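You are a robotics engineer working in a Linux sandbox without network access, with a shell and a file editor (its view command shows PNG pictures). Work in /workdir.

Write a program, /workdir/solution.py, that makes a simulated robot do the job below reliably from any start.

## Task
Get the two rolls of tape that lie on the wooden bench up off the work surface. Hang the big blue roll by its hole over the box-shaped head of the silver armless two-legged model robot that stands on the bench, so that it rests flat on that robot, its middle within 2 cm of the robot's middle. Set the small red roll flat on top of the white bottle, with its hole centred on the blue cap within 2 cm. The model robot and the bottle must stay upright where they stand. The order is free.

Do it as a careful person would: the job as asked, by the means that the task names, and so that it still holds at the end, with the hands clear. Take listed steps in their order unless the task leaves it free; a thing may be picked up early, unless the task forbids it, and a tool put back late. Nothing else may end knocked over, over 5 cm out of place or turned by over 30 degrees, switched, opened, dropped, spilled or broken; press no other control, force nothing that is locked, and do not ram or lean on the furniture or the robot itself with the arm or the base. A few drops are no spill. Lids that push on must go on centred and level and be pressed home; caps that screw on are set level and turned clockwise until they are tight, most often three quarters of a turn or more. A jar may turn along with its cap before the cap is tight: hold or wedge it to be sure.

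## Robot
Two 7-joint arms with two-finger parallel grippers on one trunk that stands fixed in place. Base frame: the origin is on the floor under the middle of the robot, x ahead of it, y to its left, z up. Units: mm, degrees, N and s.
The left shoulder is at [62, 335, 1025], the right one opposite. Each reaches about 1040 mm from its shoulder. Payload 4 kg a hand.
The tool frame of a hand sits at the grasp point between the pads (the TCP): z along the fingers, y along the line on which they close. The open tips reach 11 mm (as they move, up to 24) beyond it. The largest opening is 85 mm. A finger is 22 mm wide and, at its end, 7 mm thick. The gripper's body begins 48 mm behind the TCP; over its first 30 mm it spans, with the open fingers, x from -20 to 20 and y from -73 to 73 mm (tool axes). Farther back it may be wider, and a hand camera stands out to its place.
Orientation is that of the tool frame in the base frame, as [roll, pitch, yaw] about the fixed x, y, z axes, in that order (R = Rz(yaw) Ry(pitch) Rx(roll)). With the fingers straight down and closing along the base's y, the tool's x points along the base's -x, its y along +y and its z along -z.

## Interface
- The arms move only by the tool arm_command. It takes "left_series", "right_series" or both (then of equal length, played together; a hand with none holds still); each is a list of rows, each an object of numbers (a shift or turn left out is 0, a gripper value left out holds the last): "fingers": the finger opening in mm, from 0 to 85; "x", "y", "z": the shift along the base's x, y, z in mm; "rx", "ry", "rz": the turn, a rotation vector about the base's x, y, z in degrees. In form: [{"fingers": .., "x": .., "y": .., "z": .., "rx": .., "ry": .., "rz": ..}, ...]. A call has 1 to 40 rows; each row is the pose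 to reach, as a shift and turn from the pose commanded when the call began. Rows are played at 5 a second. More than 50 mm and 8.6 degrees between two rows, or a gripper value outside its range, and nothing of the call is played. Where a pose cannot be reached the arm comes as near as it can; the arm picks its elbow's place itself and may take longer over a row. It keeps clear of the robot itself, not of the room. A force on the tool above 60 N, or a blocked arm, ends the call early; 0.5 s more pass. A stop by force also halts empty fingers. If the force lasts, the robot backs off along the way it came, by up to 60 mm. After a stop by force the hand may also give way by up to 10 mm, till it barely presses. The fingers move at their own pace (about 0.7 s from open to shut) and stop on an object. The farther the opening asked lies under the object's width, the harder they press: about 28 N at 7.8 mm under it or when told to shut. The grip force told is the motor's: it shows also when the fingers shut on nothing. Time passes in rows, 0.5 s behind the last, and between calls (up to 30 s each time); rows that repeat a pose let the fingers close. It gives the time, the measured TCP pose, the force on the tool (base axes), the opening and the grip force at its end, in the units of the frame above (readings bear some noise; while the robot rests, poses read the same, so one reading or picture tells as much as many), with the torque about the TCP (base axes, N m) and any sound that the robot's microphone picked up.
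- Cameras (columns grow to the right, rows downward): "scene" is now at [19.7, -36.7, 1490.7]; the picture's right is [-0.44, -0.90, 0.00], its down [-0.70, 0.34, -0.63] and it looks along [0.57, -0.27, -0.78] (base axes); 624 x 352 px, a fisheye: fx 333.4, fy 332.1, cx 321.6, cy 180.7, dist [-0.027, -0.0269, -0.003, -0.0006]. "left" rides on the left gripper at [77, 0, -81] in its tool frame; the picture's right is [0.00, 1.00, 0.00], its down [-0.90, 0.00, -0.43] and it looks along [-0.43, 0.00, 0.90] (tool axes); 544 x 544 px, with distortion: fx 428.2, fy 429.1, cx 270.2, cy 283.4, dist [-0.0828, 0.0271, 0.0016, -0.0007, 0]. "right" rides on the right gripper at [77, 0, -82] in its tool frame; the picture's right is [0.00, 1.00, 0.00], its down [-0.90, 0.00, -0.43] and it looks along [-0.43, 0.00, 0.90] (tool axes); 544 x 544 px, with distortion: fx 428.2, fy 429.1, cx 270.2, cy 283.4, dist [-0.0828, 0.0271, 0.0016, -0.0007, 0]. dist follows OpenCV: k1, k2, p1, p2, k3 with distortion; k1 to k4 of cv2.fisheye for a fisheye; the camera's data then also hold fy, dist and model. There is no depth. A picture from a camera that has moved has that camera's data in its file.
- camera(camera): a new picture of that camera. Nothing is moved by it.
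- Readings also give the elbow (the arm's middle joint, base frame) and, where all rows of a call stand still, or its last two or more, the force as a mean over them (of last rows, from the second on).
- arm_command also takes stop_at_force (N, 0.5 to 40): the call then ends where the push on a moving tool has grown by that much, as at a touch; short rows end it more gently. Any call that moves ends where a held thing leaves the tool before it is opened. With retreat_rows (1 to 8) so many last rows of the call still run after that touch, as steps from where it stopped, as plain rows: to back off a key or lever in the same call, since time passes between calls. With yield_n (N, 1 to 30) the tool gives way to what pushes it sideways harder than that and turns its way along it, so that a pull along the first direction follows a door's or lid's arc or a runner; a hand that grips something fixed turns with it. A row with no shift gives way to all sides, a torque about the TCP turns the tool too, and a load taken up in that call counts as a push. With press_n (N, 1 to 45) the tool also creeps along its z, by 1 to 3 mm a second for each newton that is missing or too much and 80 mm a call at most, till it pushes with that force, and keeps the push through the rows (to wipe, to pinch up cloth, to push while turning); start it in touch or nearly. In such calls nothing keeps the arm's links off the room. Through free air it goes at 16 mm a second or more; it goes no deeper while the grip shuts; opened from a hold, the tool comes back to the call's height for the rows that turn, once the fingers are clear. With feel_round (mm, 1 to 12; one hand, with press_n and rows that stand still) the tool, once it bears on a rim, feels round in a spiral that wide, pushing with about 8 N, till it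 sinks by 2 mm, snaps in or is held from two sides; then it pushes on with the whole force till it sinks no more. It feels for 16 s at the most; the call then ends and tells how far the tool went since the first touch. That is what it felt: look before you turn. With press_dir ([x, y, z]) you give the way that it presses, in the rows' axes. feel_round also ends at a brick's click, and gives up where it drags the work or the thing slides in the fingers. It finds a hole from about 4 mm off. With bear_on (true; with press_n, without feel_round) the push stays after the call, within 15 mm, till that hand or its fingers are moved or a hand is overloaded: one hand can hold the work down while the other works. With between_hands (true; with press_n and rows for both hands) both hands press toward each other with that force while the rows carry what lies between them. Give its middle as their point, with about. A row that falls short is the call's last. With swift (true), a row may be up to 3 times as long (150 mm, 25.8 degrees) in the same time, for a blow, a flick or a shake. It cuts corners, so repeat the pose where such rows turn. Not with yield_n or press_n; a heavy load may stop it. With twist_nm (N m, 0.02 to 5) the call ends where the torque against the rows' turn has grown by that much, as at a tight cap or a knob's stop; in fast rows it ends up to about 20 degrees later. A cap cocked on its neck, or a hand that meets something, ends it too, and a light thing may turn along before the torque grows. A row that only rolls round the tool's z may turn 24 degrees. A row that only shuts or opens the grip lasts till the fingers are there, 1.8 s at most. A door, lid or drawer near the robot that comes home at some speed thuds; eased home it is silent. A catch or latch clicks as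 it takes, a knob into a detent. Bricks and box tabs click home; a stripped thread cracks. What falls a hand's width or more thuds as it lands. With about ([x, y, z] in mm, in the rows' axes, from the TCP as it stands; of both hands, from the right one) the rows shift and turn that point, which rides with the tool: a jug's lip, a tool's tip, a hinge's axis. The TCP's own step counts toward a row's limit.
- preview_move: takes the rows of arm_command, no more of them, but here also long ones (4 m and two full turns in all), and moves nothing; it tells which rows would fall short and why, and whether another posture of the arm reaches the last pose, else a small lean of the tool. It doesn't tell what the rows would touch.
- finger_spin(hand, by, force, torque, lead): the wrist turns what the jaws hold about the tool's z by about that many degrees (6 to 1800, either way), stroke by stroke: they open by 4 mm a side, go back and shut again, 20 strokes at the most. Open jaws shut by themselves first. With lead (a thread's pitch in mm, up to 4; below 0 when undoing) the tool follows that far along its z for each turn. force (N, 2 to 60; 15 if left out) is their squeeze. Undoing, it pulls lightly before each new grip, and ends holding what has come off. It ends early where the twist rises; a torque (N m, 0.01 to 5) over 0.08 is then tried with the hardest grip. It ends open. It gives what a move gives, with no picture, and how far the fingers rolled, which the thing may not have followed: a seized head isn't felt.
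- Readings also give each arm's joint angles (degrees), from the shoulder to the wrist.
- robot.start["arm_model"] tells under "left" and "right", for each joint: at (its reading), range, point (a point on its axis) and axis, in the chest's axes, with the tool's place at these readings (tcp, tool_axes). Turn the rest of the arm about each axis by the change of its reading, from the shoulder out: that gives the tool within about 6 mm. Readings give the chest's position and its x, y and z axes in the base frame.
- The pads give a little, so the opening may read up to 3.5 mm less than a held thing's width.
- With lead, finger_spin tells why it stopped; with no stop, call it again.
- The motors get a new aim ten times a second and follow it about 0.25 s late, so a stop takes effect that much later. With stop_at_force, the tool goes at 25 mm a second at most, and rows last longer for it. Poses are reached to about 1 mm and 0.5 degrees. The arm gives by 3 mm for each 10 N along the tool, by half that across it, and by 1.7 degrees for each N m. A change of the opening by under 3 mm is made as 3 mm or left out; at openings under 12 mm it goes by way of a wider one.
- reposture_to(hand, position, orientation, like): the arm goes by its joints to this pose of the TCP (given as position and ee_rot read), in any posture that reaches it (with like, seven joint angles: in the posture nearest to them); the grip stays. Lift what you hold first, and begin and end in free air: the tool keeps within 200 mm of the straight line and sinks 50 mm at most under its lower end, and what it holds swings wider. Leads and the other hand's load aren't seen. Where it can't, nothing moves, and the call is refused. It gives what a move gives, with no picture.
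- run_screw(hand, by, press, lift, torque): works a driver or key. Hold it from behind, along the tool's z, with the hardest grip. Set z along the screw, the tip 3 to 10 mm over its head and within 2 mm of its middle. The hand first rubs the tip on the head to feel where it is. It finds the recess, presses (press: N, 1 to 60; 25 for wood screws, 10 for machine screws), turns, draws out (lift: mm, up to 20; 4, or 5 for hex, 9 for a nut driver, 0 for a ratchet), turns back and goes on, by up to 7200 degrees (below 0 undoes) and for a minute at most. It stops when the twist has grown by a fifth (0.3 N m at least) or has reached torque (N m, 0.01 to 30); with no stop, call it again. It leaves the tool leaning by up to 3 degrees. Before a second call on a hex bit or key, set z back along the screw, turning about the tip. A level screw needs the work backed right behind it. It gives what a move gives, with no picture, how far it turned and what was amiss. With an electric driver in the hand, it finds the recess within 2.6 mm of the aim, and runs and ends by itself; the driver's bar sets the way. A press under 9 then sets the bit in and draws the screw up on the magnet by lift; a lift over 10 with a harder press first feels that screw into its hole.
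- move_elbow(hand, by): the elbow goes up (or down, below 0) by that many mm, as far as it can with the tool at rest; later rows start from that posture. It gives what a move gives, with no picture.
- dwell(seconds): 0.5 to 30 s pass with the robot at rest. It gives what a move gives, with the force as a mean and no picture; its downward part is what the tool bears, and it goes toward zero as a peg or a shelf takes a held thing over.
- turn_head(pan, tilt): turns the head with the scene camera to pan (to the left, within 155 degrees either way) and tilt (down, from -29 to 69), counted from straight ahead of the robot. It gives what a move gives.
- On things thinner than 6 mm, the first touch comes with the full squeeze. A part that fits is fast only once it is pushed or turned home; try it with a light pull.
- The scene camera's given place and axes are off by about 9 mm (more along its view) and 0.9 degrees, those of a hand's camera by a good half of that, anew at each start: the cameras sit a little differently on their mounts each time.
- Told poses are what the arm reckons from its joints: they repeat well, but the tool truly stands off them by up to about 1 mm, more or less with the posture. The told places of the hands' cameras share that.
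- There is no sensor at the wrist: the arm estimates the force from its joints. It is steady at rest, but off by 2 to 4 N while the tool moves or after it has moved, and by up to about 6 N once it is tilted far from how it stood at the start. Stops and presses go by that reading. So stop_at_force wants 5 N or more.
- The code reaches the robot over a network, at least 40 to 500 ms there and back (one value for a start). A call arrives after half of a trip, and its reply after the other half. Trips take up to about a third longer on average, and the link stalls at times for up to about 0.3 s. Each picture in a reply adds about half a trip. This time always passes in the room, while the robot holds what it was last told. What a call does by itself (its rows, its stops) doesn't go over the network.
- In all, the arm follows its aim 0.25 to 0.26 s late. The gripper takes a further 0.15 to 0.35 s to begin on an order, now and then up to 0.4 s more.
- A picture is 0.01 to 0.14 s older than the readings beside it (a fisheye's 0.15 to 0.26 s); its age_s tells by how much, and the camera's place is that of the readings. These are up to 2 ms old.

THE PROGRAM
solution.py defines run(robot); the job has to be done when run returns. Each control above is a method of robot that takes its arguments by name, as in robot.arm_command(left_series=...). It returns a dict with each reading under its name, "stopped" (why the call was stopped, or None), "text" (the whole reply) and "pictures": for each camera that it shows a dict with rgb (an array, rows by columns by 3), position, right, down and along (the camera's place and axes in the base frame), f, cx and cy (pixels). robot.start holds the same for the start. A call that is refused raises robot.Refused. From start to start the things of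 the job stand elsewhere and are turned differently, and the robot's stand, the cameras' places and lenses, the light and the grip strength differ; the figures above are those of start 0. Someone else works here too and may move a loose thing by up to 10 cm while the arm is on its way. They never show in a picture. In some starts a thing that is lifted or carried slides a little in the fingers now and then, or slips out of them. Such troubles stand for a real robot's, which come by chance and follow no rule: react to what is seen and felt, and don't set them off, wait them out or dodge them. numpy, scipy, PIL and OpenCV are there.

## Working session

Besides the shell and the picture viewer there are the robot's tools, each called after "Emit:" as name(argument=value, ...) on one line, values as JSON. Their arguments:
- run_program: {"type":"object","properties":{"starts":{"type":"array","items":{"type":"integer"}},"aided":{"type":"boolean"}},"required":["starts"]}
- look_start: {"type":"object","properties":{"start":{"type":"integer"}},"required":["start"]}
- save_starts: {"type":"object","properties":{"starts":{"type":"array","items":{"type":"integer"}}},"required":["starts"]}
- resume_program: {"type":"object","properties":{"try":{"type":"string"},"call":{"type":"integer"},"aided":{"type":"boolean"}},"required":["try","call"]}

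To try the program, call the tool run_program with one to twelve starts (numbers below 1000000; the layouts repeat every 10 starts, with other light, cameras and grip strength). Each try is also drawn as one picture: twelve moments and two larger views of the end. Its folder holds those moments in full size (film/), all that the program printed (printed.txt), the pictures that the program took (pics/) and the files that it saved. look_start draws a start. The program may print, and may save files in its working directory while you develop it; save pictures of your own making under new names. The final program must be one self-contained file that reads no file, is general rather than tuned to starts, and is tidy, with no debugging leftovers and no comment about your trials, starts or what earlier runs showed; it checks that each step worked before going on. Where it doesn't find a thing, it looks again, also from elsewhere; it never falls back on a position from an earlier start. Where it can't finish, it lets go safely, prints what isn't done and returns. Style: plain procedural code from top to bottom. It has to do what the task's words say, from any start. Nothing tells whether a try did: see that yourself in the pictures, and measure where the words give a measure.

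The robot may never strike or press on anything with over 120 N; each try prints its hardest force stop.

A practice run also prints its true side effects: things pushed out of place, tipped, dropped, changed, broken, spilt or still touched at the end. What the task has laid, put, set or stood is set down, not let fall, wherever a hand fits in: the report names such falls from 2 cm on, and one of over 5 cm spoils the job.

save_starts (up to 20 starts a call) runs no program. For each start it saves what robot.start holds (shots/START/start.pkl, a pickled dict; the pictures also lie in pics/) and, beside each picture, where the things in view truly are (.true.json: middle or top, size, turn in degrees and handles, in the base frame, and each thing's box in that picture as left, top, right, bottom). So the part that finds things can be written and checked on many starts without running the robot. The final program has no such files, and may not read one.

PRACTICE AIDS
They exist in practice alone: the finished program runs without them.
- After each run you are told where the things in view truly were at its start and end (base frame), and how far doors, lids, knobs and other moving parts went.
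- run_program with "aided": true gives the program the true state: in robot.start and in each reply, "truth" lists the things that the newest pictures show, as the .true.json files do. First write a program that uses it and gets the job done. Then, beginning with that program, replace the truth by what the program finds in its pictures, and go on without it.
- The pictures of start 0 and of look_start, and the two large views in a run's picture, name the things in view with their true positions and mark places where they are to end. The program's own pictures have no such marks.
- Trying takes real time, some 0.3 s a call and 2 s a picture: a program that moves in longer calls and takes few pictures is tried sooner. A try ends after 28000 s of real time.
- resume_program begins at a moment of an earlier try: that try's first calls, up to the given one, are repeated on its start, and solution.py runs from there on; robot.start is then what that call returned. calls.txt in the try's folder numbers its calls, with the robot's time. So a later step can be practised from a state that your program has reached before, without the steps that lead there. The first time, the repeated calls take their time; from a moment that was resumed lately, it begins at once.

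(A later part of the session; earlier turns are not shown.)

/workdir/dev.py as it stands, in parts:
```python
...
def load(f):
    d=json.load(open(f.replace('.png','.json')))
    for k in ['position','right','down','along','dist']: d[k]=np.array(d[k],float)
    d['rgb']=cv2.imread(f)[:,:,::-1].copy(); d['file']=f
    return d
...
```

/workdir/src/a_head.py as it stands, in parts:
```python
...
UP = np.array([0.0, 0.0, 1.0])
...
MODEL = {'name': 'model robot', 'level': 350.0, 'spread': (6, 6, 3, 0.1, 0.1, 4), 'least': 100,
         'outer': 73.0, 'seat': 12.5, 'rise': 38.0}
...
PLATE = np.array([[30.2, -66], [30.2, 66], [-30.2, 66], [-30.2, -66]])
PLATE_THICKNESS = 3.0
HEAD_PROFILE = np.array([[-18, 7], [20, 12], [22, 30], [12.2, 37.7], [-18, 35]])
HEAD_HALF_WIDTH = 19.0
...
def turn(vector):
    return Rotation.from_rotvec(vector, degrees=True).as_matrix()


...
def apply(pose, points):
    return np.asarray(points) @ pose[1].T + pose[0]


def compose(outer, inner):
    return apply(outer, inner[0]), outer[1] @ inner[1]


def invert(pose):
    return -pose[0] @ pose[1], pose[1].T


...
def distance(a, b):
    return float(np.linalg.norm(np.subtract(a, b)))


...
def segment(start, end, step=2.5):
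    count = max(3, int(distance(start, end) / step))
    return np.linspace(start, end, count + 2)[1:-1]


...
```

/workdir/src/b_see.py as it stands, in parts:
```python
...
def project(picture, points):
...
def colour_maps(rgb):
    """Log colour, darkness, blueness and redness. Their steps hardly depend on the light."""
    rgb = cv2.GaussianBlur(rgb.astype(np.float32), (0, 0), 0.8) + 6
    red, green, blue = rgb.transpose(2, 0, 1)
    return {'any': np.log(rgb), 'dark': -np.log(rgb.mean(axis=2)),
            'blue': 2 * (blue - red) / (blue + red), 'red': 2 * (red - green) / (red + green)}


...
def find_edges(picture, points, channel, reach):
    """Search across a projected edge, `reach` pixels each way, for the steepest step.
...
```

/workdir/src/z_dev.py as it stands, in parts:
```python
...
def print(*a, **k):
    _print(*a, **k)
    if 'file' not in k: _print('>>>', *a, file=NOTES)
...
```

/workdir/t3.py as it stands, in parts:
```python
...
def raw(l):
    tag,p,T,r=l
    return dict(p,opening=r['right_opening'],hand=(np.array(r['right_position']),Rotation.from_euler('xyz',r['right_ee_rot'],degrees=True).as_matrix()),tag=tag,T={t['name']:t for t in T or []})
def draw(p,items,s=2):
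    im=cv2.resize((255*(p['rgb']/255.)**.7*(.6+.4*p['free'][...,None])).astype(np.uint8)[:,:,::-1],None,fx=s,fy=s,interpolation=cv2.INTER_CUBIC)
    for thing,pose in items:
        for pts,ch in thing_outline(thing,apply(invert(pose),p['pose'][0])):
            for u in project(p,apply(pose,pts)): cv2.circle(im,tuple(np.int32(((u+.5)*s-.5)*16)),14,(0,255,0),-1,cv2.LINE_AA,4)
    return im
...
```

```bash
cd /workdir && cat src/e_act.py src/z_dev.py
```

```text
# ---------------------------------------------------------------- moving and looking

READY = np.array([590.0, -130.0, 1220.0]), tool_axes(20, 38)
READY_JOINTS = [21.0, 10.0, 0.0, 78.0, 0.0, 54.0, 0.0]


def hand_pose(world, hand='right'):
    reading = world['reading']
    rotation = Rotation.from_euler('xyz', reading[hand + '_ee_rot'], degrees=True).as_matrix()
    return np.array(reading[hand + '_position']), rotation


def check_grip(world):
    """Notice when the roll is no longer between the fingers."""
    roll, reading = world['held'], world['reading']
    gone = 'left the tool' in (reading['stopped'] or '')
    if roll is not None and (gone or reading['right_opening'] < world['width'] - 7):
        position = apply(hand_pose(world), world['hold'][0])
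        world['poses'][roll['name']] = np.r_[position[:2], world['bench'] + roll['level']], LEVEL
        world['held'] = None
        raise Trouble('it slipped out of the fingers')


def move(robot, world, goal, corners=(), step=30, hand='right', **options):
    """Move the tool to a pose. Gives how far from it the tool has ended."""
    start = hand_pose(world, hand)
    rows = [np.r_[position - start[0], turn_between(start[1], rotation)].tolist()
            for position, rotation in path(start, corners, goal, step)]
    series = [dict(zip(('x', 'y', 'z', 'rx', 'ry', 'rz'), row)) for row in rows]
    world['reading'] = robot.arm_command(**{hand + '_series': series}, **options)
    check_grip(world)
    position, rotation = hand_pose(world, hand)
    return max(distance(position, goal[0]), np.linalg.norm(turn_between(rotation, goal[1])))


def feel_down(robot, world, goal):
    """Move slowly and stop at a touch. Gives how far from the goal the tool has ended."""
    return move(robot, world, goal, step=4, stop_at_force=6)


def travel(robot, world, goal):
    for _ in range(2):
        if move(robot, world, goal, plan_route(world, hand_pose(world), goal)) < 3:
            return
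        if world['reading']['stopped']:
            raise Trouble('the arm was stopped: ' + world['reading']['stopped'])
    raise Trouble('the arm fell short')


def reposture(robot, world, goal, joints):
    """Go to a pose in free air by the joints, into the posture nearest to the given one."""
    orientation = Rotation.from_matrix(goal[1]).as_euler('xyz', degrees=True)
    world['reading'] = robot.reposture_to(hand='right', position=goal[0].tolist(),
                                          orientation=orientation.tolist(), like=joints)
    check_grip(world)


def set_fingers(robot, world, opening):
    world['reading'] = robot.arm_command(right_series=[{'fingers': float(min(opening, FULL_OPENING))}] * 2)
    return world['reading']['right_opening']


def snapshot(robot, world):
    picture = robot.camera(camera='right')['pictures']['right']
    return dict(picture, hand=hand_pose(world), opening=world['reading']['right_opening'])


def look(robot, world):
    """Take a picture. A held roll is measured in it, since it may have slid, and is then masked."""
    picture, roll = prepared(snapshot(robot, world), world['mount']), world['held']
    if roll is None:
        return picture
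    for slides in ((0,), (-20, -10, 10, 20)):
        guesses = [compose(picture['hand'], compose((np.zeros(3), turn([0, slide, 0])), world['hold']))
                   for slide in slides]
        pose = best_fit(roll, [picture], guesses)
        if pose is not None:
            world['hold'] = compose(invert(picture['hand']), pose)
            return without(picture, roll_mask(picture, roll, pose))
    raise Trouble('it does not show between the fingers')


def find(robot, world, thing):
    """Look for a thing where it was last, then from other sides, then all over the bench."""
    views = []
    if thing['name'] in world['poses']:
        last = world['poses'][thing['name']][0]
        views = [(last, 270, 0), (last, 380, 40), (last, 380, -25)]
    for x, y in itertools.product((640, 820), (-80, 140, -300)):
        views.append((np.array([x, y, world['bench'] + thing['level']]), 420 - thing['level'] / 3, 0))
    for point, reach, swing in views:
        pose = plan_view_pose(world, point, reach, swing)
        if pose is not None:
            travel(robot, world, pose)
            if locate(world, thing, [look(robot, world)]):
                return
    world['poses'].pop(thing['name'], None)
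    raise Trouble(f'the {thing["name"]} is not to be found')


def survey(robot, world):
    """Take rows of three pictures from in front of the bench, and learn the scene from them."""
    parked = np.array([200.0, 300.0, 1250.0]), hand_pose(world, 'left')[1]
    move(robot, world, parked, hand='left')
    set_fingers(robot, world, FULL_OPENING)
    move(robot, world, (np.array([400.0, -150.0, 1220.0]), tool_axes(80, 10)))
    shots = []
    for middle, azimuth, tilt in (((440, -110, 1220), 55, 72), ((450, -130, 1220), 18, 62), ((460, -150, 1220), -12, 62)):
        rotation = tool_axes(azimuth, tilt)
        for aside in (-50, 0, 60):
            move(robot, world, (middle + aside * rotation[:, 1], rotation))
            shots.append(snapshot(robot, world))
    reposture(robot, world, READY, READY_JOINTS)
    world['mount'] = calibrate(shots)
    triples = [[prepared(shot, world['mount']) for shot in shots[k:k + 3][::-1]] for k in (3, 0, 6)]
    for roll, triple in itertools.product((BLUE, RED), triples):
        pose = best_fit(roll, triple, candidates(roll, triple, np.arange(560, 920, 25)))
        if pose is not None:
            world['bench'] = pose[0][2] - roll['level']
            break
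    else:
        raise Trouble('no roll is in sight')
    points = np.vstack([agreed_points(triple) for triple in triples])
    world['clutter'] = points[points[:, 2] > world['bench'] + 15]
    for thing in THINGS:
        any(locate(world, thing, triple) for triple in triples)


# ---------------------------------------------------------------- the job

def has_stayed(world, thing, picture, within):
    """Whether a picture from close above shows the thing near its known pose, which is then renewed."""
    last = world['poses'][thing['name']]
    spread = (5, 5, 0.01, 0.01, 0.01, 2) if thing is MODEL or thing is BOTTLE else thing['spread']
    pose, share, matched = fit_pose([picture], partial(thing_outline, thing), last, spread)
    if share < 0.5 or matched < 25:
        return False
    world['poses'][thing['name']] = pose
    return distance(pose[0], last[0]) < within


def pick_up(robot, world, roll, stand):
    azimuth, grip, width, opening = plan_grip(world, roll, stand)

    def grip_pose():
        position, rotation = world['poses'][roll['name']]
        rotation = rotation if lean(rotation) > 4 else LEVEL
        return compose((position, rotation @ turn(azimuth * UP)), grip)

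    set_fingers(robot, world, opening)
    travel(robot, world, raised(grip_pose(), 38))
    if not has_stayed(world, roll, look(robot, world), 10):
        raise Trouble('it is not where it was')
    lying = world['poses'][roll['name']]
    if lean(lying[1]) < 4 and abs(lying[0][2] - roll['level'] - world['bench']) < 10:
        world['bench'] = lying[0][2] - roll['level']
    goal = grip_pose()
    move(robot, world, raised(goal, 32))
    try:
        if feel_down(robot, world, goal) > 4:
            raise Trouble('the fingers met something on the way down')
        if not has_stayed(world, roll, look(robot, world), 4):
            raise Trouble('it is not between the fingers')
        if abs(set_fingers(robot, world, width - 10) - width + 1) > 5:
            set_fingers(robot, world, opening)
            raise Trouble('the fingers did not close on it')
        world.update(held=roll, hold=invert(grip), width=width,
                     origin=(lying[0], turn(azimuth * UP)))
    finally:
        move(robot, world, raised(hand_pose(world), 38), step=10)
    look(robot, world)


def let_go(robot, world, pose):
    """Open the fingers just enough to free the roll, which is left at that pose."""
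    roll, world['held'] = world['held'], None
    world['poses'][roll['name']] = pose
    set_fingers(robot, world, world['width'] + (7 if roll is BLUE else 16))


def put_back(robot, world):
    """Lay the held roll down where it was taken from."""
    goal = compose(world['origin'], invert(world['hold']))
    travel(robot, world, raised(goal, 35))
    feel_down(robot, world, goal)
    let_go(robot, world, world['origin'])
    move(robot, world, raised(hand_pose(world), 38), step=10)


def set_on(robot, world, roll, stand):
    find(robot, world, stand)
    cost, seat = plan_seat(world, roll, stand, world['hold'], world['width'])
    if cost >= 1:
        put_back(robot, world)
        raise Trouble('it needs another grip')

    def seat_pose():
        return compose(world['poses'][stand['name']], seat)

    def tool_pose(height):
        return raised(compose(seat_pose(), invert(world['hold'])), height)

    above = stand['rise'] + 12
    travel(robot, world, tool_pose(above))
    try:
        for height, within in ((stand['rise'] + 4, 10), (stand['rise'] - 10, 3), (8, None), (0.5, None)):
            picture = look(robot, world)
            if within and not has_stayed(world, stand, picture, within):
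                raise Trouble(f'the {stand["name"]} is not where it was')
            if feel_down(robot, world, tool_pose(height)) > 3.5:
                raise Trouble(f'it caught on the {stand["name"]}')
        let_go(robot, world, seat_pose())
    finally:
        now = hand_pose(world)
        move(robot, world, raised(now, tool_pose(above)[0][2] - now[0][2]), step=8)


def is_seated(world, roll, stand):
    """Whether the roll, as last seen, lies flat and centred on its stand."""
    if stand['name'] not in world['poses']:
        return False
    position, rotation = world['poses'][roll['name']]
    offset = position - world['poses'][stand['name']][0]
    return np.hypot(*offset[:2]) < 17 and abs(offset[2] - stand['seat']) < 8 and lean(rotation) < 7


def do_job(robot, world, roll, stand):
    """Bring a roll onto its stand, starting over after each trouble. Tells whether it is there."""
    for attempt in range(8):
        try:
            if world['held'] is None:
                find(robot, world, roll)
                if is_seated(world, roll, stand):
                    return True
                if stand['name'] not in world['poses']:
                    find(robot, world, stand)
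                pick_up(robot, world, roll, stand)
            set_on(robot, world, roll, stand)
        except (Trouble, robot.Refused) as trouble:
            print(f'{roll["name"]}: {trouble}')
    if world['held'] is not None:
        put_back(robot, world)
    return False


def run(robot):
    world = {'reading': robot.start, 'poses': {}, 'held': None, 'hold': None}
    done = {}
    try:
        survey(robot, world)
        for roll, stand in JOBS + JOBS:
            done[roll['name']] = do_job(robot, world, roll, stand)
        travel(robot, world, READY)
    except (Trouble, robot.Refused) as trouble:
        print(f'Stopped: {trouble}')
    for roll, stand in JOBS:
        state = 'Done: the {} is' if done.get(roll['name']) else 'Not done: the {} is not'
        print(state.format(roll['name']), 'on the', stand['name'])


# ======== dev harness
import pickle, sys, traceback
np.set_printoptions(suppress=True, linewidth=200, precision=1)
TN={'blue roll':'masking tape','red roll':'insulating tape','bottle':'alcohol bottle','model robot':'linkage robot'}
LOG=[]; OVER=[]; TRUTH={}; NOTES=open('notes.txt','w'); J=[]
def note(*a): print(*a, file=NOTES); NOTES.flush()
def snapshot(robot, world):
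    r = robot.camera(camera='right')
    tag = '/'.join([f.name for f in traceback.extract_stack()[:-1] if f.name in ('survey','find','pick_up','set_on','put_back')])
    TRUTH.clear(); TRUTH.update({t['name']: t for t in r.get('truth') or []})
    LOG.append((tag, r['pictures']['right'], r.get('truth'), {k: v for k, v in world['reading'].items() if k.startswith('right')}))
    note('pic', len(LOG)-1, tag)
    return dict(r['pictures']['right'], hand=hand_pose(world), opening=world['reading']['right_opening'])
_fit=fit_pose; FITS=[]
def fit_pose(*a):
    f=_fit(*a); FITS.append((round(float(f[1]),2), f[2])); return f
_best=best_fit
def best_fit(thing, pictures, guesses):
    FITS.clear(); pose=_best(thing, pictures, guesses)
    t=TRUTH.get(TN[thing['name']])
    if pose is not None and len(pictures)==1: OVER.append((len(LOG)-1, thing['name'], pose, np.packbits(pictures[0]['free']>.5), pictures[0]['pose']))
    if guesses: note('    fit', thing['name'], FITS, *(() if pose is None else (pose[0], turn_between(LEVEL, pose[1]))), *(('err', pose[0]-t['centre']) if t and pose is not None else ()))
    return pose
_hs=has_stayed
def has_stayed(world, thing, picture, within):
    FITS.clear(); ok=_hs(world, thing, picture, within); pose=world['poses'][thing['name']]; t=TRUTH.get(TN[thing['name']])
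    OVER.append((len(LOG)-1, thing['name'], pose, np.packbits(picture['free']>.5), picture['pose']))
    note('    stay', thing['name'], ok, FITS, pose[0], turn_between(LEVEL, pose[1]), *(('err', pose[0]-t['centre']) if t else ()))
    return ok
_look=look
def look(robot, world):
    p=_look(robot, world)
    if world['held'] is not None: note('    hold', world['hold'][0], 'tilt %.1f'%(180-lean(world['hold'][1])))
    return p
_move=move
def move(robot, world, goal, corners=(), step=30, hand='right', **o):
    try: return _move(robot, world, goal, corners, step, hand, **o)
    finally:
        r=world['reading']; J.append(r['right_joint angles'])
        note('move t=%.0f'%r['time'], goal[0], 'via', [c.round().tolist() for c in corners], 'miss', hand_pose(world,hand)[0]-goal[0], 'j', np.int32(r['right_joint angles']), 'F', r['right_ft_force'], 'o', r['right_opening'], (r['stopped'] or '')[:40])
_pg=plan_grip
def plan_grip(*a):
    r=_pg(*a); note('  grip az %.0f'%r[0], r[1][0], 'tilt %.0f'%(180-lean(r[1][1])), r[2], r[3]); return r
_ps=plan_seat
def plan_seat(*a):
    r=_ps(*a); note('  seat cost %.2f'%r[0], r[1][0], turn_between(LEVEL, r[1][1])); return r
_print=print
def print(*a, **k):
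    _print(*a, **k)
    if 'file' not in k: _print('>>>', *a, file=NOTES)
_run=run
def run(robot):
    try: _run(robot)
    finally:
        pickle.dump(LOG, open('log.pkl','wb')); pickle.dump(OVER, open('over.pkl','wb')); _print('pics', len(LOG), 'jmax', np.int32(np.abs(J).max(0)) if J else None); NOTES.flush()
```

```bash
cd /workdir && cat slides.py show.py; ls runs; python slides.py runs/010_start29 runs/010_start28 runs/010_start26
```

```text
import sys,pickle,numpy as np
from scipy.spatial.transform import Rotation
for run in sys.argv[1:]:
    L=pickle.load(open(run+'/log.pkl','rb'));out=[];F=0
    for tag,p,T,r in L:
        if r['right_gripper_force']>10:
            name='masking tape' if r['right_opening']<40 else 'insulating tape';t=[t for t in T if t['name']==name]
            if not t: continue
            R=Rotation.from_euler('xyz',r['right_ee_rot'],degrees=True).as_matrix();h=(np.array(t[0]['centre'])-r['right_position'])@R
            F=r['right_gripper_force'];out.append(('\n   %s F%.0f '%(name[:4],F) if tag=='pick_up' else '')+'%.0f,%.0f,%.0f/%d/%.1f'%(*h,t[0]['tilt'],r['right_opening']))
    print(run,' '.join(out))
# show.py RUN i j k ... : pictures with the fitted outlines
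exec(open('t3.py').read().split("if __name__")[0])
run=sys.argv[1];L=pickle.load(open(run+'/log.pkl','rb'));O=pickle.load(open(run+'/over.pkl','rb'));ims=[]
idx=list(map(int,sys.argv[2:]))
for k in idx:
    p=raw(L[k]);o=[x for x in O if x[0]==k];p['free']=np.ones((544,544))
    if o: p['pose']=o[-1][4];p['free']=np.unpackbits(o[-1][3]).reshape(544,544)
    im=draw(p,[({t['name']:t for t in THINGS}[x[1]],x[2]) for x in o],2);w=540 if len(idx)>2 else 800
    im=cv2.resize(im,(w,w),interpolation=cv2.INTER_AREA);cv2.putText(im,f'{k} {L[k][0]}',(5,18),0,.6,(0,255,255),1);ims.append(im)
c=min(3,len(ims))
while len(ims)%c: ims.append(ims[0]*0)
cv2.imwrite('v/a.png',np.vstack([np.hstack(ims[i:i+c]) for i in range(0,len(ims),c)]))
002_start7
003_start0
004_start0
005_start11
006_start0
007_start0
007_start10
007_start8
008_start1
008_start2
008_start3
009_start1
010_start20
010_start22
010_start23
010_start24
010_start25
010_start26
010_start27
010_start28
010_start29
runs/010_start29 
   mask F25 -7,-46,18/0/20.6 -8,-45,28/11/20.6 
   mask F24 -7,-46,18/0/20.6 -6,-47,24/9/19.6 
   mask F23 -6,-45,17/0/20.3 -5,-45,32/22/17.8 -5,-45,32/22/17.8 -5,-45,32/22/17.8 -5,-45,32/22/17.8 -5,-46,33/22/17.8 -4,-45,32/22/17.8
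runs/010_start28 
   mask F21 -5,46,18/6/18.9 -6,44,33/17/19.6 -6,44,32/16/19.6 
   mask F29 -5,45,15/0/20.7 -5,46,16/1/20.7 -5,46,16/0/20.7 -5,46,16/0/20.7 -4,46,18/5/20.4 -4,46,18/1/20.4 -2,47,22/8/19.2 
   mask F34 -5,46,17/0/20.7 -4,46,18/3/20.4 -3,47,20/5/20.1 -4,47,19/0/20.1 -4,47,19/1/20.1 -3,47,20/1/20.1 
   insu F28 -5,1,13/0/60.9 -6,1,13/1/60.9 -6,0,13/1/60.9 -5,1,13/1/60.9 -5,0,13/1/60.9 -5,0,13/1/60.9
runs/010_start26 
   mask F41 -8,45,17/0/20.4 
   mask F40 -8,45,16/0/20.4 
   mask F36 -7,44,17/0/19.2 -7,45,19/2/19.2 -8,45,20/1/19.2 -7,45,19/1/19.2 -7,45,19/1/19.2 -8,45,20/1/18.8 
   insu F40 -4,-1,15/0/61.2 -8,-0,22/2/60.1 -7,0,22/1/60.1 -7,0,22/1/60.1 -7,0,22/1/60.1 -7,0,21/1/60.1
```

```bash
cd /workdir && cut -c1-230 runs/010_start29/notes.txt | sed -n 14,140p
```

```text
pic 5 survey
move t=25 [ 470.4 -101.1 1220. ] via [] miss [-0.1 -0.2 -0.1] j [-54 -39 -69 101   0  39 -41] F [0.4, 0.5, 0.0] o 85.0 
pic 6 survey
move t=26 [ 460. -150. 1220.] via [] miss [-0.1  0.   0. ] j [-47 -35 -61 107   1  35 -38] F [0.7, -0.9, -0.9] o 85.0 
pic 7 survey
move t=28 [ 447.5 -208.7 1220. ] via [] miss [-0.1  0.2  0.1] j [-38 -34 -49 114   3  31 -33] F [-0.1, -0.6, 0.3] o 85.0 
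pic 8 survey
    fit blue roll [(0.8, 520), (0.79, 513), (0.8, 516)] [ 634.  -131.7  735.2] [ 1.4 -1.4  0. ] err [4.  1.3 3.2]
    fit blue roll [(0.82, 531), (0.8, 516), (0.83, 536)] [ 634.1 -131.8  734.7] [ 1.  -1.2 -0. ] err [4.1 1.2 2.7]
    fit red roll [(0.77, 501), (0.14, 89), (0.11, 65)] [602.5  20.9 730.4] [ 2.5 -0.6 -0. ] err [4.5 1.9 1.4]
    fit bottle [(0.85, 184), (0.12, 27), (0.15, 32)] [677.3 125.4 865.4] [-0. -0.  0.] err [ 7.3  5.4 71.4]
    fit model robot [(0.7, 548), (0.6, 497), (0.31, 257), (0.38, 315), (0.35, 301), (0.37, 316)] [ 815.1  -75.  1072.1] [ 0.  -0.1 17.2] err [  2.1   3.  175.1]
move t=54 [ 501.  -179.   856.2] via [[607.0, -73.0, 1219.0], [607.0, -73.0, 856.0]] miss [ 0.  -0.2  0.4] j [ 30  27  16 139  17 -27 -17] F [-0.7, -1.0, -0.7] o 85.0 
pic 9 find
    fit blue roll [(0.71, 153)] [ 632.  -132.8  733. ] [ 0.5 -0.7 -0. ] err [2.  0.2 1. ]
  seat cost 0.21 [ 2.3 -8.7 12.5] [ 0.   0.  -3.2]
  seat cost 0.24 [ 2.3  8.7 12.5] [0.  0.  1.8]
  seat cost 0.20 [-0.  -7.  12.5] [0.  0.  1.8]
  seat cost 0.21 [ 0.   7.  12.5] [ 0.   0.  -3.2]
  seat cost 0.34 [-0.  -7.  12.5] [0.  0.  6.8]
  seat cost 0.33 [ 0.   7.  12.5] [ 0.   0.  -8.2]
  seat cost 0.50 [-0.  -9.  12.5] [0.  0.  1.8]
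  seat cost 0.50 [-1.8  6.8 12.5] [ 0.   0.  -3.2]
  grip az 20 [ -7.1 -45.1  17.3] tilt 40 21.720155840711044 43.720155840711044
move t=59 [ 640.4 -177.7  788.3] via [] miss [ 0.3 -0.2  0.2] j [ 18  45   8 115  25 -23 -21] F [1.2, -0.1, 1.1] o 44.4 
pic 10 pick_up
    stay blue roll True [(0.79, 119)] [ 631.  -133.6  733.1] [-0.8  0.4 -0. ] err [ 1.  -0.6  1.1]
move t=60 [ 639.4 -178.5  782.4] via [] miss [0.2 1.  0.2] j [ 19  45   9 115  24 -23 -21] F [-0.5, 0.5, 1.7] o 44.4 
move t=64 [ 639.4 -178.5  750.4] via [] miss [-0.5 -0.8 -0.4] j [ 18  50  10 115  23 -28 -20] F [-0.2, 0.0, -1.2] o 44.4 
pic 11 pick_up
    stay blue roll True [(0.86, 108)] [ 631.3 -133.7  732.5] [-0.1 -0.1 -0. ] err [ 1.3 -0.7  0.5]
move t=67 [ 639.  -179.3  788.3] via [] miss [ 0.1 -0.1 -0.2] j [ 18  45   9 116  27 -23 -24] F [-1.3, -0.6, -2.5] o 20.6 
pic 12 pick_up
    fit blue roll [(0.73, 74)] [ 631.4 -134.   769.6] [ 1.   0.  19.8] err [ 1.4 -0.  -0.4]
    hold [ -5.8 -45.2  19.5] tilt 39.9
move t=72 [ 681.8 -121.  1193.9] via [] miss [ 0.6  0.3 -0.2] j [ -2  23 -33  67  20  53 -12] F [0.2, 0.5, -1.4] o 20.6 
pic 13 set_on/find
    fit blue roll [(0.85, 96)] [ 679.9  -74.4 1166.7] [ -3.1 -11.3  18.8] err [ 0.9 -0.4 -0.3]
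    hold [ -7.6 -44.7  28.8] tilt 29.8
    fit model robot [(0.69, 171)] [ 814.1  -76.3 1070.4] [ 0.  -0.2 17. ] err [  1.1   1.7 173.4]
  seat cost 1.93 [ 2.3 -8.7 12.5] [  0.   0. -13.]
move t=78 [ 639.3 -180.4  793.1] via [] miss [-1.  -0.  -0.2] j [  0  44 -15 105  29   3 -19] F [0.6, -1.0, -0.8] o 20.3 
move t=81 [ 639.3 -180.4  758.1] via [] miss [ 0.8  0.3 -0.2] j [  2  48 -11 105  28  -1 -19] F [-1.0, -0.4, -0.3] o 20.3 
move t=84 [ 639.9 -180.2  797.1] via [] miss [ 0.2 -0.7 -0.4] j [  0  44 -16 105  28   3 -18] F [0.6, -2.1, -1.2] o 29.7 
>>> blue roll: it needs another grip
move t=87 [ 497.8 -180.7  854.6] via [] miss [-0.3  0.1 -0.3] j [ 26  27  11 140  14 -28 -13] F [-0.3, -0.1, -0.7] o 29.0 
pic 14 find
    fit blue roll [(0.78, 168)] [ 633.2 -132.7  733. ] [ 0.2 -0.4 19.5] err [2.2 0.3 1. ]
  seat cost 0.20 [-0.  -7.  12.5] [0. 0. 2.]
  seat cost 0.22 [ 2.3  8.7 12.5] [0. 0. 2.]
  seat cost 0.20 [-0.  -7.  12.5] [0. 0. 2.]
  seat cost 0.21 [ 0.   7.  12.5] [ 0.  0. -3.]
  seat cost 0.33 [-0.  -7.  12.5] [0. 0. 7.]
  seat cost 0.32 [ 0.   7.  12.5] [ 0.  0. -8.]
  seat cost 0.50 [-0.  -9.  12.5] [0. 0. 2.]
  seat cost 0.50 [-1.8  6.8 12.5] [ 0.  0. -3.]
  grip az 20 [ -7.1 -45.1  17.3] tilt 40 21.720155840711044 43.720155840711044
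move t=92 [ 641.6 -177.6  788.3] via [] miss [0.3 0.  0. ] j [ 16  45   5 115  21 -21 -16] F [-0.3, 0.7, -0.5] o 43.0 
pic 15 pick_up
    stay blue roll True [(0.76, 116)] [ 632.6 -133.   732.9] [-0.5  0.1 19.5] err [ 1.6 -0.   0.9]
move t=93 [ 641.  -177.9  782.2] via [] miss [-0.5  0.9  0.2] j [ 16  45   5 115  20 -22 -16] F [-1.0, 0.9, 0.8] o 43.0 
move t=96 [ 641.  -177.9  750.2] via [] miss [-0.  -1.   0.4] j [ 17  50   8 115  20 -28 -17] F [-0.1, -0.7, -0.6] o 43.0 
pic 16 pick_up
    stay blue roll True [(0.87, 108)] [ 632.7 -133.   732.5] [ 0.  -0.1 19.5] err [ 1.7 -0.   0.5]
move t=100 [ 641.1 -178.8  788.9] via [] miss [ 0.   0.6 -0.8] j [ 16  45   6 115  22 -22 -17] F [-0.9, -0.2, -1.1] o 20.6 
pic 17 pick_up
    fit blue roll [(0.84, 86)] [ 633.3 -132.7  769. ] [ 1.4 -0.  19.5] err [ 1.3  0.3 -1. ]
    hold [ -6.4 -45.5  19.7] tilt 40.0
move t=105 [ 680.4 -122.3 1191.9] via [] miss [-0.  -0.2 -0.6] j [  1  22 -27  68  16  52  -9] F [-0.4, -1.3, -1.9] o 19.6 
pic 18 set_on/find
    fit blue roll [(0.86, 90)] [ 675.9  -75.7 1169. ] [ 3.  -8.6 18.8] err [ 0.9 -0.7  0. ]
    hold [ -5.9 -45.8  24.1] tilt 30.8
    fit model robot [(0.7, 178)] [ 814.2  -76.2 1070.9] [ 0.1 -0.4 17.1] err [  1.2   1.8 173.9]
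  seat cost 1.82 [ 2.3 -8.7 12.5] [ 0.   0.  -3.1]
move t=111 [ 641.  -177.9  792.8] via [] miss [0.3 0.7 0.8] j [ 12  43  -1 107  28  -2 -21] F [-0.8, 0.2, -0.8] o 18.5 
move t=114 [ 641.  -177.9  757.8] via [] miss [0.6 0.1 2.2] j [ 14  47   1 107  27  -5 -21] F [0.3, -0.6, 3.3] o 18.5 
move t=117 [ 640.7 -178.9  796.1] via [] miss [ 0.2  0.6 -0.5] j [ 12  42  -2 107  28   0 -21] F [0.6, -1.0, -0.9] o 28.3 
>>> blue roll: it needs another grip
move t=119 [ 499.4 -180.2  854.4] via [] miss [ 0.1 -0.   0.4] j [ 30  27  16 139  17 -28 -17] F [-0.4, 0.5, -0.8] o 28.3 
pic 19 find
    fit blue roll [(0.69, 150)] [ 634.5 -132.7  732.8] [ 0.1 -0.4 19.5] err [2.5 0.3 0.8]
  seat cost 0.20 [-0.  -7.  12.5] [0.  0.  1.9]
  seat cost 0.22 [ 2.3  8.7 12.5] [0.  0.  1.9]
  seat cost 0.20 [-0.  -7.  12.5] [0.  0.  1.9]
  seat cost 0.21 [ 0.   7.  12.5] [ 0.   0.  -3.1]
  seat cost 0.33 [-0.  -7.  12.5] [0.  0.  6.9]
  seat cost 0.33 [ 0.   7.  12.5] [ 0.   0.  -8.1]
  seat cost 0.50 [-0.  -9.  12.5] [0.  0.  1.9]
  seat cost 0.50 [-1.8  6.8 12.5] [ 0.   0.  -3.1]
  grip az 19 [ -7.1 -45.1  17.3] tilt 40 21.720155840711044 43.720155840711044
move t=125 [ 642.8 -177.7  788.2] via [] miss [ 0.1 -0.6 -0.2] j [ 19  45  10 115  26 -23 -23] F [-0.4, -1.0, -0.1] o 44.4 
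pic 20 pick_up
    stay blue roll True [(0.75, 115)] [ 633.9 -133.3  733.1] [-0.6  0.7 19.5] err [ 1.9 -0.3  1.1]
move t=126 [ 642.3 -178.2  782.4] via [] miss [-0.4  1.2  0.6] j [ 19  46  10 115  26 -24 -23] F [0.3, -1.4, -0.4] o 44.4 
move t=129 [ 642.3 -178.2  750.4] via [] miss [ 0.4 -0.8 -0.8] j [ 19  50  11 114  24 -27 -22] F [-1.2, 0.4, -1.2] o 44.4 
pic 21 pick_up
    stay blue roll True [(0.91, 112)] [ 633.6 -133.1  732.4] [-0.  -0.1 19.5] err [ 1.6 -0.1  0.4]
move t=133 [ 642.7 -178.9  787.9] via [] miss [-0.4  0.3  0.3] j [ 18  45   9 115  26 -22 -23] F [0.9, -0.9, -1.1] o 20.3 
pic 22 pick_up
    fit blue roll [(0.83, 88)] [ 634.  -134.5  769.8] [ 0.9  0.1 19.4] err [ 1.  -0.5 -1.2]
    hold [ -6.5 -44.4  18.5] tilt 39.6
move t=138 [ 681.4 -121.9 1193.3] via [] miss [0.6 0.  0.6] j [ -3  23 -35  67  21  54 -12] F [0.3, -1.2, -1.9] o 17.8 
pic 23 set_on/find
    fit blue roll [(0.36, 33)]
    fit blue roll [(0.17, 16), (0.22, 20), (0.32, 31), (0.49, 45)]
>>> blue roll: it does not show between the fingers
move t=140 [ 681.4 -121.9 1193.3] via [] miss [-0.3  0.1 -0.6] j [ -3  23 -35  67  21  54 -13] F [1.1, -1.2, -1.7] o 17.8 
pic 24 set_on/find
    fit blue roll [(0.34, 31)]
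    fit blue roll [(0.17, 15), (0.19, 17), (0.37, 35), (0.48, 44)]
>>> blue roll: it does not show between the fingers
move t=142 [ 681.4 -121.9 1193.3] via [] miss [-0.3  0.1  0.2] j [ -3  23 -35  66  21  55 -12] F [-0.6, 0.4, -1.4] o 17.8 
pic 25 set_on/find
    fit blue roll [(0.31, 28)]
    fit blue roll [(0.19, 17), (0.26, 23), (0.33, 31), (0.49, 45)]
>>> blue roll: it does not show between the fingers
move t=144 [ 681.4 -121.9 1193.3] via [] miss [-0.3  0.  -0.3] j [ -3  23 -35  67  21  54 -13] F [-0.6, -1.9, -0.8] o 17.8 
pic 26 set_on/find
    fit blue roll [(0.35, 32)]
    fit blue roll [(0.13, 11), (0.24, 22), (0.32, 30), (0.52, 47)]
>>> blue roll: it does not show between the fingers
move t=146 [ 681.4 -121.9 1193.3] via [] miss [ 0.8 -0.6  0.3] j [ -3  23 -35  67  21  54 -12] F [0.4, -0.2, -2.3] o 17.8 
pic 27 set_on/find
    fit blue roll [(0.37, 34)]
    fit blue roll [(0.18, 15), (0.31, 29), (0.34, 32), (0.53, 49)]
>>> blue roll: it does not show between the fingers
move t=148 [ 681.4 -121.9 1193.3] via [] miss [-0.1  0.6 -0.4] j [ -2  23 -35  67  22  54 -13] F [0.3, 0.1, -0.9] o 17.8 
```

```bash
cd /workdir && cat t3.py | head -40; python show.py runs/010_start29 13 22 23
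```

```text
import sys,pickle,time,glob
exec(''.join(open(f'src/{n}.py').read() for n in ('a_head','b_see','c_search')))
np.set_printoptions(suppress=True,linewidth=200,precision=1)
TN={'blue roll':'masking tape','red roll':'insulating tape','bottle':'alcohol bottle','model robot':'linkage robot'}
def raw(l):
    tag,p,T,r=l
    return dict(p,opening=r['right_opening'],hand=(np.array(r['right_position']),Rotation.from_euler('xyz',r['right_ee_rot'],degrees=True).as_matrix()),tag=tag,T={t['name']:t for t in T or []})
def draw(p,items,s=2):
    im=cv2.resize((255*(p['rgb']/255.)**.7*(.6+.4*p['free'][...,None])).astype(np.uint8)[:,:,::-1],None,fx=s,fy=s,interpolation=cv2.INTER_CUBIC)
    for thing,pose in items:
        for pts,ch in thing_outline(thing,apply(invert(pose),p['pose'][0])):
            for u in project(p,apply(pose,pts)): cv2.circle(im,tuple(np.int32(((u+.5)*s-.5)*16)),14,(0,255,0),-1,cv2.LINE_AA,4)
    return im
def yaw(R): return np.degrees(np.arctan2(R[1,0],R[0,0]))
if __name__=='__main__':
  ims=[]
  for run in sys.argv[1:]:
    L=[raw(l) for l in pickle.load(open(f'{run}/log.pkl','rb'))]
    t=time.time();mount=calibrate(L[:9]);P=[prepared(l,mount) for l in L];print(run,mount[0],time.time()-t)
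    T={};[T.update(p['T']) for p in P]
    t=time.time();X=np.vstack([agreed_points(P[k:k+3][::-1]) for k in (0,3,6)])
    t=time.time();Q=P[3:6];C=candidates(BLUE,Q,np.arange(560,920,20));F=[fit_pose(Q,lambda e:thing_outline(BLUE,e),g,[15,15,15,1,1,.01]) for g in C]
    bench=max(F,key=lambda f:f[1])[0][0][2]-12.5
    print('cloud',len(X),'bench',bench,[(g[0][2],round(f[1],2)) for g,f in zip(C,F)],time.time()-t)
    Y=X[X[:,2]>bench+15];H=np.zeros((450,450));i=((1100-Y[:,0])/2).astype(int);j=((400-Y[:,1])/2).astype(int);k=(i>=0)&(i<450)&(j>=0)&(j<450);np.maximum.at(H,(i[k],j[k]),Y[k,2]-720)
    ims.append(cv2.applyColorMap(np.clip(H*.45,0,255).astype(np.uint8),cv2.COLORMAP_TURBO)*(H>0)[...,None])
    for thing in THINGS:
      c=np.array(T[TN[thing['name']]]['centre'],float);c[2]=720+thing['level']
      for Q in [P[3:6]]+([[P[9]]] if thing is MODEL else [[P[10]]] if thing is BOTTLE else []):
        t=time.time();C=candidates(thing,Q,[bench+thing['level']]);t1=time.time()-t
        F=[fit_pose(Q,lambda e:thing_outline(thing,e),g,[6,6,.01 if thing is BOTTLE else 6,.5,.5,4 if thing is MODEL else .01]) for g in C]
        print(' ',thing['name'],len(Q),'%.1f %.1f'%(t1,time.time()-t),' | '.join('%s %.2f %d'%((f[0][0]-c).round(1) if f[1]>.5 else (f[0][0]-c).round().astype(int),f[1],f[2])+(' y%.0f'%((yaw(f[0][1])-T['linkage robot']['yaw'])%360) if thing is MODEL else '') for f in F[:4]))
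  cv2.imwrite('v/a.png',np.hstack(ims[:4]).astype(np.uint8))
```

View /workdir/v/a.png

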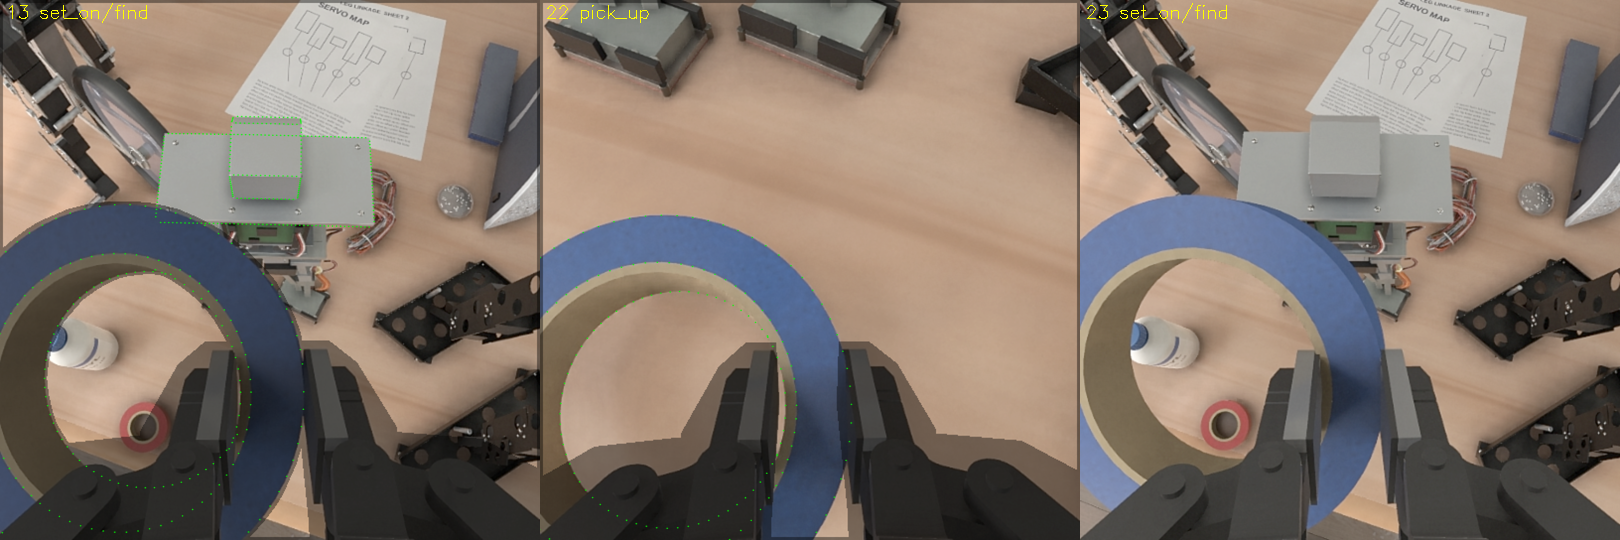

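```bash
cd /workdir && cat > t7.py <<'EOF'
exec(open('t3.py').read().split("if __name__")[0])
D=[]
for run in sorted(glob.glob('runs/010_start*')):
    L=pickle.load(open(run+'/log.pkl','rb'));O=pickle.load(open(run+'/over.pkl','rb'))
    for k,name,pose,free,cam in O:
        if name!='model robot': continue
        p=raw(L[k]);p['pose']=cam;p['free']=np.unpackbits(free).reshape(544,544).astype(np.float32);p['maps']=colour_maps(p['rgb'])
        D.append((run[5:],k,p,pose))
if __name__=='__main__':
  ims=[];seen=set()
  for run,k,p,pose in D:
    if p['tag']!='set_on' or run in seen: continue
    seen.add(run)
    c=project(p,apply(pose,[0,0,25]));x,y=np.int32(c)-90;x=np.clip(x,0,364);y=np.clip(y,0,364)
    im=draw(dict(p,free=np.ones((544,544))),[(MODEL,pose)],3)[3*y:3*y+540,3*x:3*x+540];im=cv2.resize(im,(400,400),interpolation=cv2.INTER_AREA)
    cv2.putText(im,f'{run} {k}',(5,18),0,.6,(0,255,255),1);ims.append(im)
  while len(ims)%4: ims.append(ims[0]*0)
  cv2.imwrite('v/a.png',np.vstack([np.hstack(ims[i:i+4]) for i in range(0,len(ims),4)]));print(len(D))
EOF
python t7.py
```

```text
33
```

View /workdir/v/a.png

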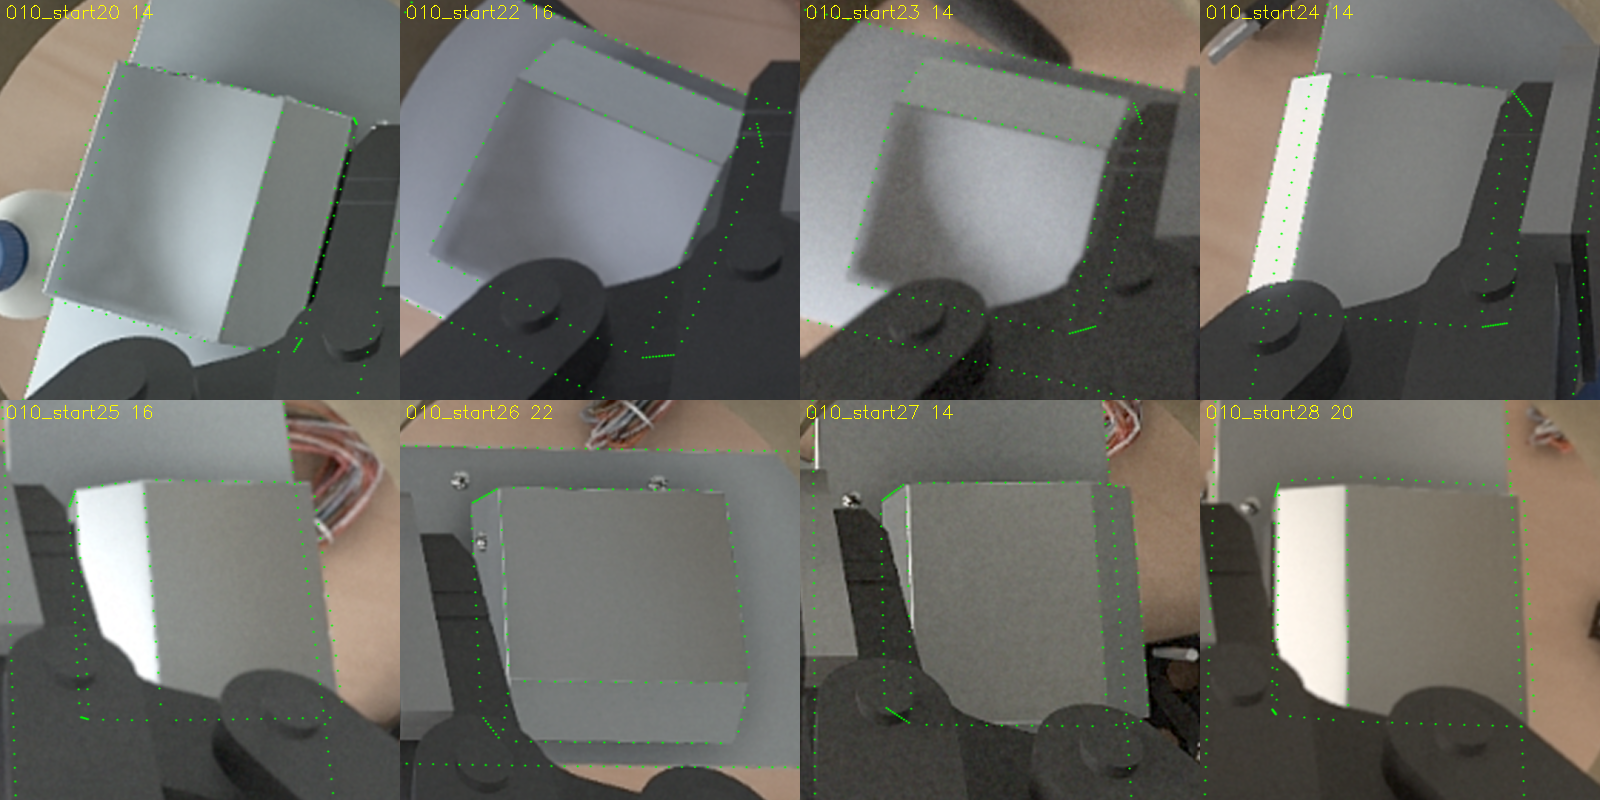

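```bash
cd /workdir && cat > t8.py <<'EOF'
exec(open('t7.py').read().split("if __name__")[0])
P0=HEAD_PROFILE.astype(float).copy();W0=HEAD_HALF_WIDTH
def edges(eye,prof,W,ref):
    # same as model_outline with fixed counts/visibility from ref profile
    out=[]
    for start, end in zip(PLATE, np.roll(PLATE, -1, axis=0)):
        middle = (start + end) / 2
        z = -PLATE_THICKNESS if middle @ (eye[:2] - middle) > 0 else 0
        out.append(segment(np.r_[start, z], np.r_[end, z]))
    fol=np.roll(ref,-1,axis=0);outward=(fol-ref)@[[0,-1],[1,0]];facing=np.sum(outward*(eye[[0,2]]-ref),axis=1)>0
    f2=np.roll(prof,-1,axis=0)
    def seg(a,b,n): return np.linspace(a,b,n+2)[1:-1]
    for k,((x,z),(nx,nz)) in enumerate(zip(prof,f2)):
        if facing[k] or facing[k-1]: out.append(seg([x,-W[k],z],[x,W[k],z],15))
        for s in (-1,1):
            if facing[k] or s*19*(eye[1]-s*19)>0: out.append(seg([x,s*W[k],z],[nx,s*W[(k+1)%5],nz],max(3,int(distance(ref[k],fol[k])/2.5))))
    return out
prof=P0.copy();W=np.full(5,W0);poses=[d[3] for d in D]
for it,reach in enumerate((5,5,4,4,3,3)):
    M=[];sh=[]
    for i,(run,k,p,_) in enumerate(D):
        eye=apply(invert(poses[i]),p['pose'][0])
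        F=[find_edges(p,apply(poses[i],e),'any',reach) for e in edges(eye,prof,W,P0)]
        M.append((eye,np.vstack([f[0] for f in F]),np.vstack([f[1] for f in F]),np.concatenate([f[3] for f in F]),sum(f[2].sum() for f in F)))
    def miss(i,prof,W,c):
        eye,found,n,g,_=M[i];pose=compose(poses[i],(c[:3],turn(c[3]*UP)))
        return np.sum((project(D[i][2],apply(pose,np.vstack(edges(eye,prof,W,P0))))-found)*n,axis=1)[g]
    def unpack(x): return P0+x[:10].reshape(5,2),W0+x[10]*np.ones(5)
    def res(x):
        pr,w=unpack(x);r=[x[:11]/3]
        for i in range(len(D)):
            c=x[11+4*i:15+4*i];m=miss(i,pr,w,c)/(reach/3);r+= [np.sign(m)*np.sqrt(np.log1p(m*m)),[(poses[i][0][2]+c[2]-D[i][3][0][2])/.5]]
        return np.concatenate(r)
    x0=np.r_[(prof-P0).ravel(),W[0]-W0,np.zeros(4*len(D))]
    from scipy.sparse import lil_matrix
    n=[11]+[M[i][3].sum()+1 for i in range(len(D))];S=lil_matrix((sum(n),len(x0)));S[:,:11]=1;o=np.cumsum(n)
    for i in range(len(D)): S[o[i]:o[i+1],11+4*i:15+4*i]=1
    x=least_squares(res,x0,jac_sparsity=S,max_nfev=8).x;prof,W=unpack(x)
    sh=[(np.abs(miss(i,prof,W,x[11+4*i:15+4*i]))<1.4).sum()/M[i][4] for i in range(len(D))]
    poses=[compose(poses[i],(x[11+4*i:14+4*i],turn(x[14+4*i]*UP))) for i in range(len(D))]
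    print(prof.round(1).tolist(),W[0].round(2),'%.3f'%np.mean(sh))
print(np.round(sh,2).tolist())
EOF
time python t8.py; grep -h "stay model" runs/010_*/notes.txt | cut -c1-120
```

```text
    stay model robot True [(0.51, 35)] [ 754.4  -17.6 1069.8] [  0.3  -0.2 -77.7] err [  2.4  -0.6 172.8]
    stay model robot True [(0.56, 40)] [ 754.5  -17.9 1069.8] [  0.3  -0.2 -77.5] err [  2.5  -0.9 172.8]
    stay model robot True [(0.84, 49)] [ 862.5  -49.  1067.6] [  0.3   0.1 -11.8] err [  0.5   2.  170.6]
    stay model robot True [(0.87, 53)] [ 862.4  -49.2 1067.6] [  0.3   0.1 -11.8] err [  0.4   1.8 170.6]
    stay model robot True [(0.61, 39)] [ 850.6  -51.7 1068.7] [ 0.2  0.2 -1.5] err [  0.6   2.3 171.7]
    stay model robot True [(0.62, 40)] [ 850.3  -51.8 1068.7] [ 0.2  0.2 -1.1] err [  0.3   2.2 171.7]
    stay model robot True [(0.75, 45)] [ 863.   -31.7 1069.7] [ -0.1  -0.2 107.5] err [ -2.    0.3 172.7]
    stay model robot True [(0.73, 43)] [ 862.7  -31.8 1069.7] [ -0.1  -0.2 107.5] err [ -2.3   0.2 172.7]
    stay model robot True [(0.52, 30)] [ 813.4  -31.7 1068.7] [ -0.1  -0.5 107. ] err [ -1.6   0.3 171.7]
    stay model robot True [(0.57, 33)] [ 812.8  -31.4 1068.7] [ -0.1  -0.5 106.4] err [ -2.2   0.6 171.7]
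    stay model robot True [(0.64, 54)] [ 809.3  -25.6 1069.5] [   0.3   -0.3 -169.3] err [ -0.7  -2.6 172.5]
    stay model robot True [(0.71, 60)] [ 809.5  -25.7 1069.5] [   0.3   -0.3 -169.4] err [ -0.5  -2.7 172.5]
    stay model robot True [(0.67, 46)] [ 844.6 -177.9 1069.3] [  0.5  -0.3 -54.3] err [  2.6   1.1 172.3]
    stay model robot True [(0.69, 50)] [ 844.3 -178.1 1069.3] [  0.5  -0.3 -54.1] err [  2.3   0.9 172.3]
    stay model robot False [(0.48, 31)] [ 795.1  -30.4 1069.8] [ -0.3  -0.5 109.3] err [ -1.9   0.6 172.8]
    stay model robot True [(0.53, 38)] [ 794.2  -30.4 1070. ] [ -0.4  -0.8 109.7] err [ -2.8   0.6 173. ]
    stay model robot False [(0.42, 36)] [ 794.2  -30.4 1070. ] [ -0.4  -0.8 109.7] err [ -2.8   0.6 173. ]
    stay model robot True [(0.51, 40)] [ 794.7  -30.6 1069.4] [ -0.6  -1.1 109.8] err [ -2.3   0.4 172.4]
    stay model robot True [(0.51, 45)] [ 794.1  -30.2 1069.4] [ -0.6  -1.1 109.8] err [ -2.9   0.8 172.4]Traceback (most recent call last):
  File "/workdir/t8.py", line 1, in <module>
    exec(open('t7.py').read().split("if __name__")[0])
    ~~~~^^^^^^^^^^^^^^^^^^^^^^^^^^^^^^^^^^^^^^^^^^^^^^
  File "<string>", line 1
    exec(open('t3.py').read().split("
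                                    ^
SyntaxError: unterminated string literal (detected at line 1)

real	0m0.057s
user	0m0.053s
sys	0m0.004s
```

```bash
cd /workdir && sed -i "1s/.*/exec(open('t7.py').read().split('\\\\nif __name__')[0])/" t8.py && head -1 t8.py && time python t8.py
```

```text
exec(open('t7.py').read().split('\nif __name__')[0])
[[-18.0, 5.9], [19.4, 11.0], [22.3, 28.4], [12.1, 36.8], [-17.8, 33.6]] 19.03 0.746
[[-18.0, 5.8], [19.4, 10.8], [22.4, 28.3], [12.1, 36.6], [-17.8, 33.5]] 19.04 0.770
[[-18.0, 5.9], [19.3, 10.8], [22.3, 28.4], [12.1, 36.7], [-17.9, 33.5]] 19.03 0.749
[[-18.0, 5.9], [19.3, 10.8], [22.3, 28.4], [12.1, 36.7], [-17.9, 33.5]] 19.03 0.754
[[-18.0, 5.9], [19.2, 10.9], [22.2, 28.5], [12.1, 36.7], [-17.9, 33.5]] 19.04 0.722
[[-18.0, 5.9], [19.2, 10.9], [22.2, 28.5], [12.0, 36.8], [-17.9, 33.6]] 19.04 0.731
[0.8, 0.66, 0.71, 0.67, 0.86, 0.87, 0.66, 0.69, 0.7, 0.8, 0.76, 0.73, 0.7, 0.72, 0.53, 0.73, 0.74, 0.75, 0.79, 0.74, 0.72, 0.79, 0.77, 0.61, 0.86, 0.67, 0.59, 0.86, 0.85, 0.59, 0.69, 0.77, 0.75]
real	0m25.129s
user	0m24.549s
sys	0m0.772s
```

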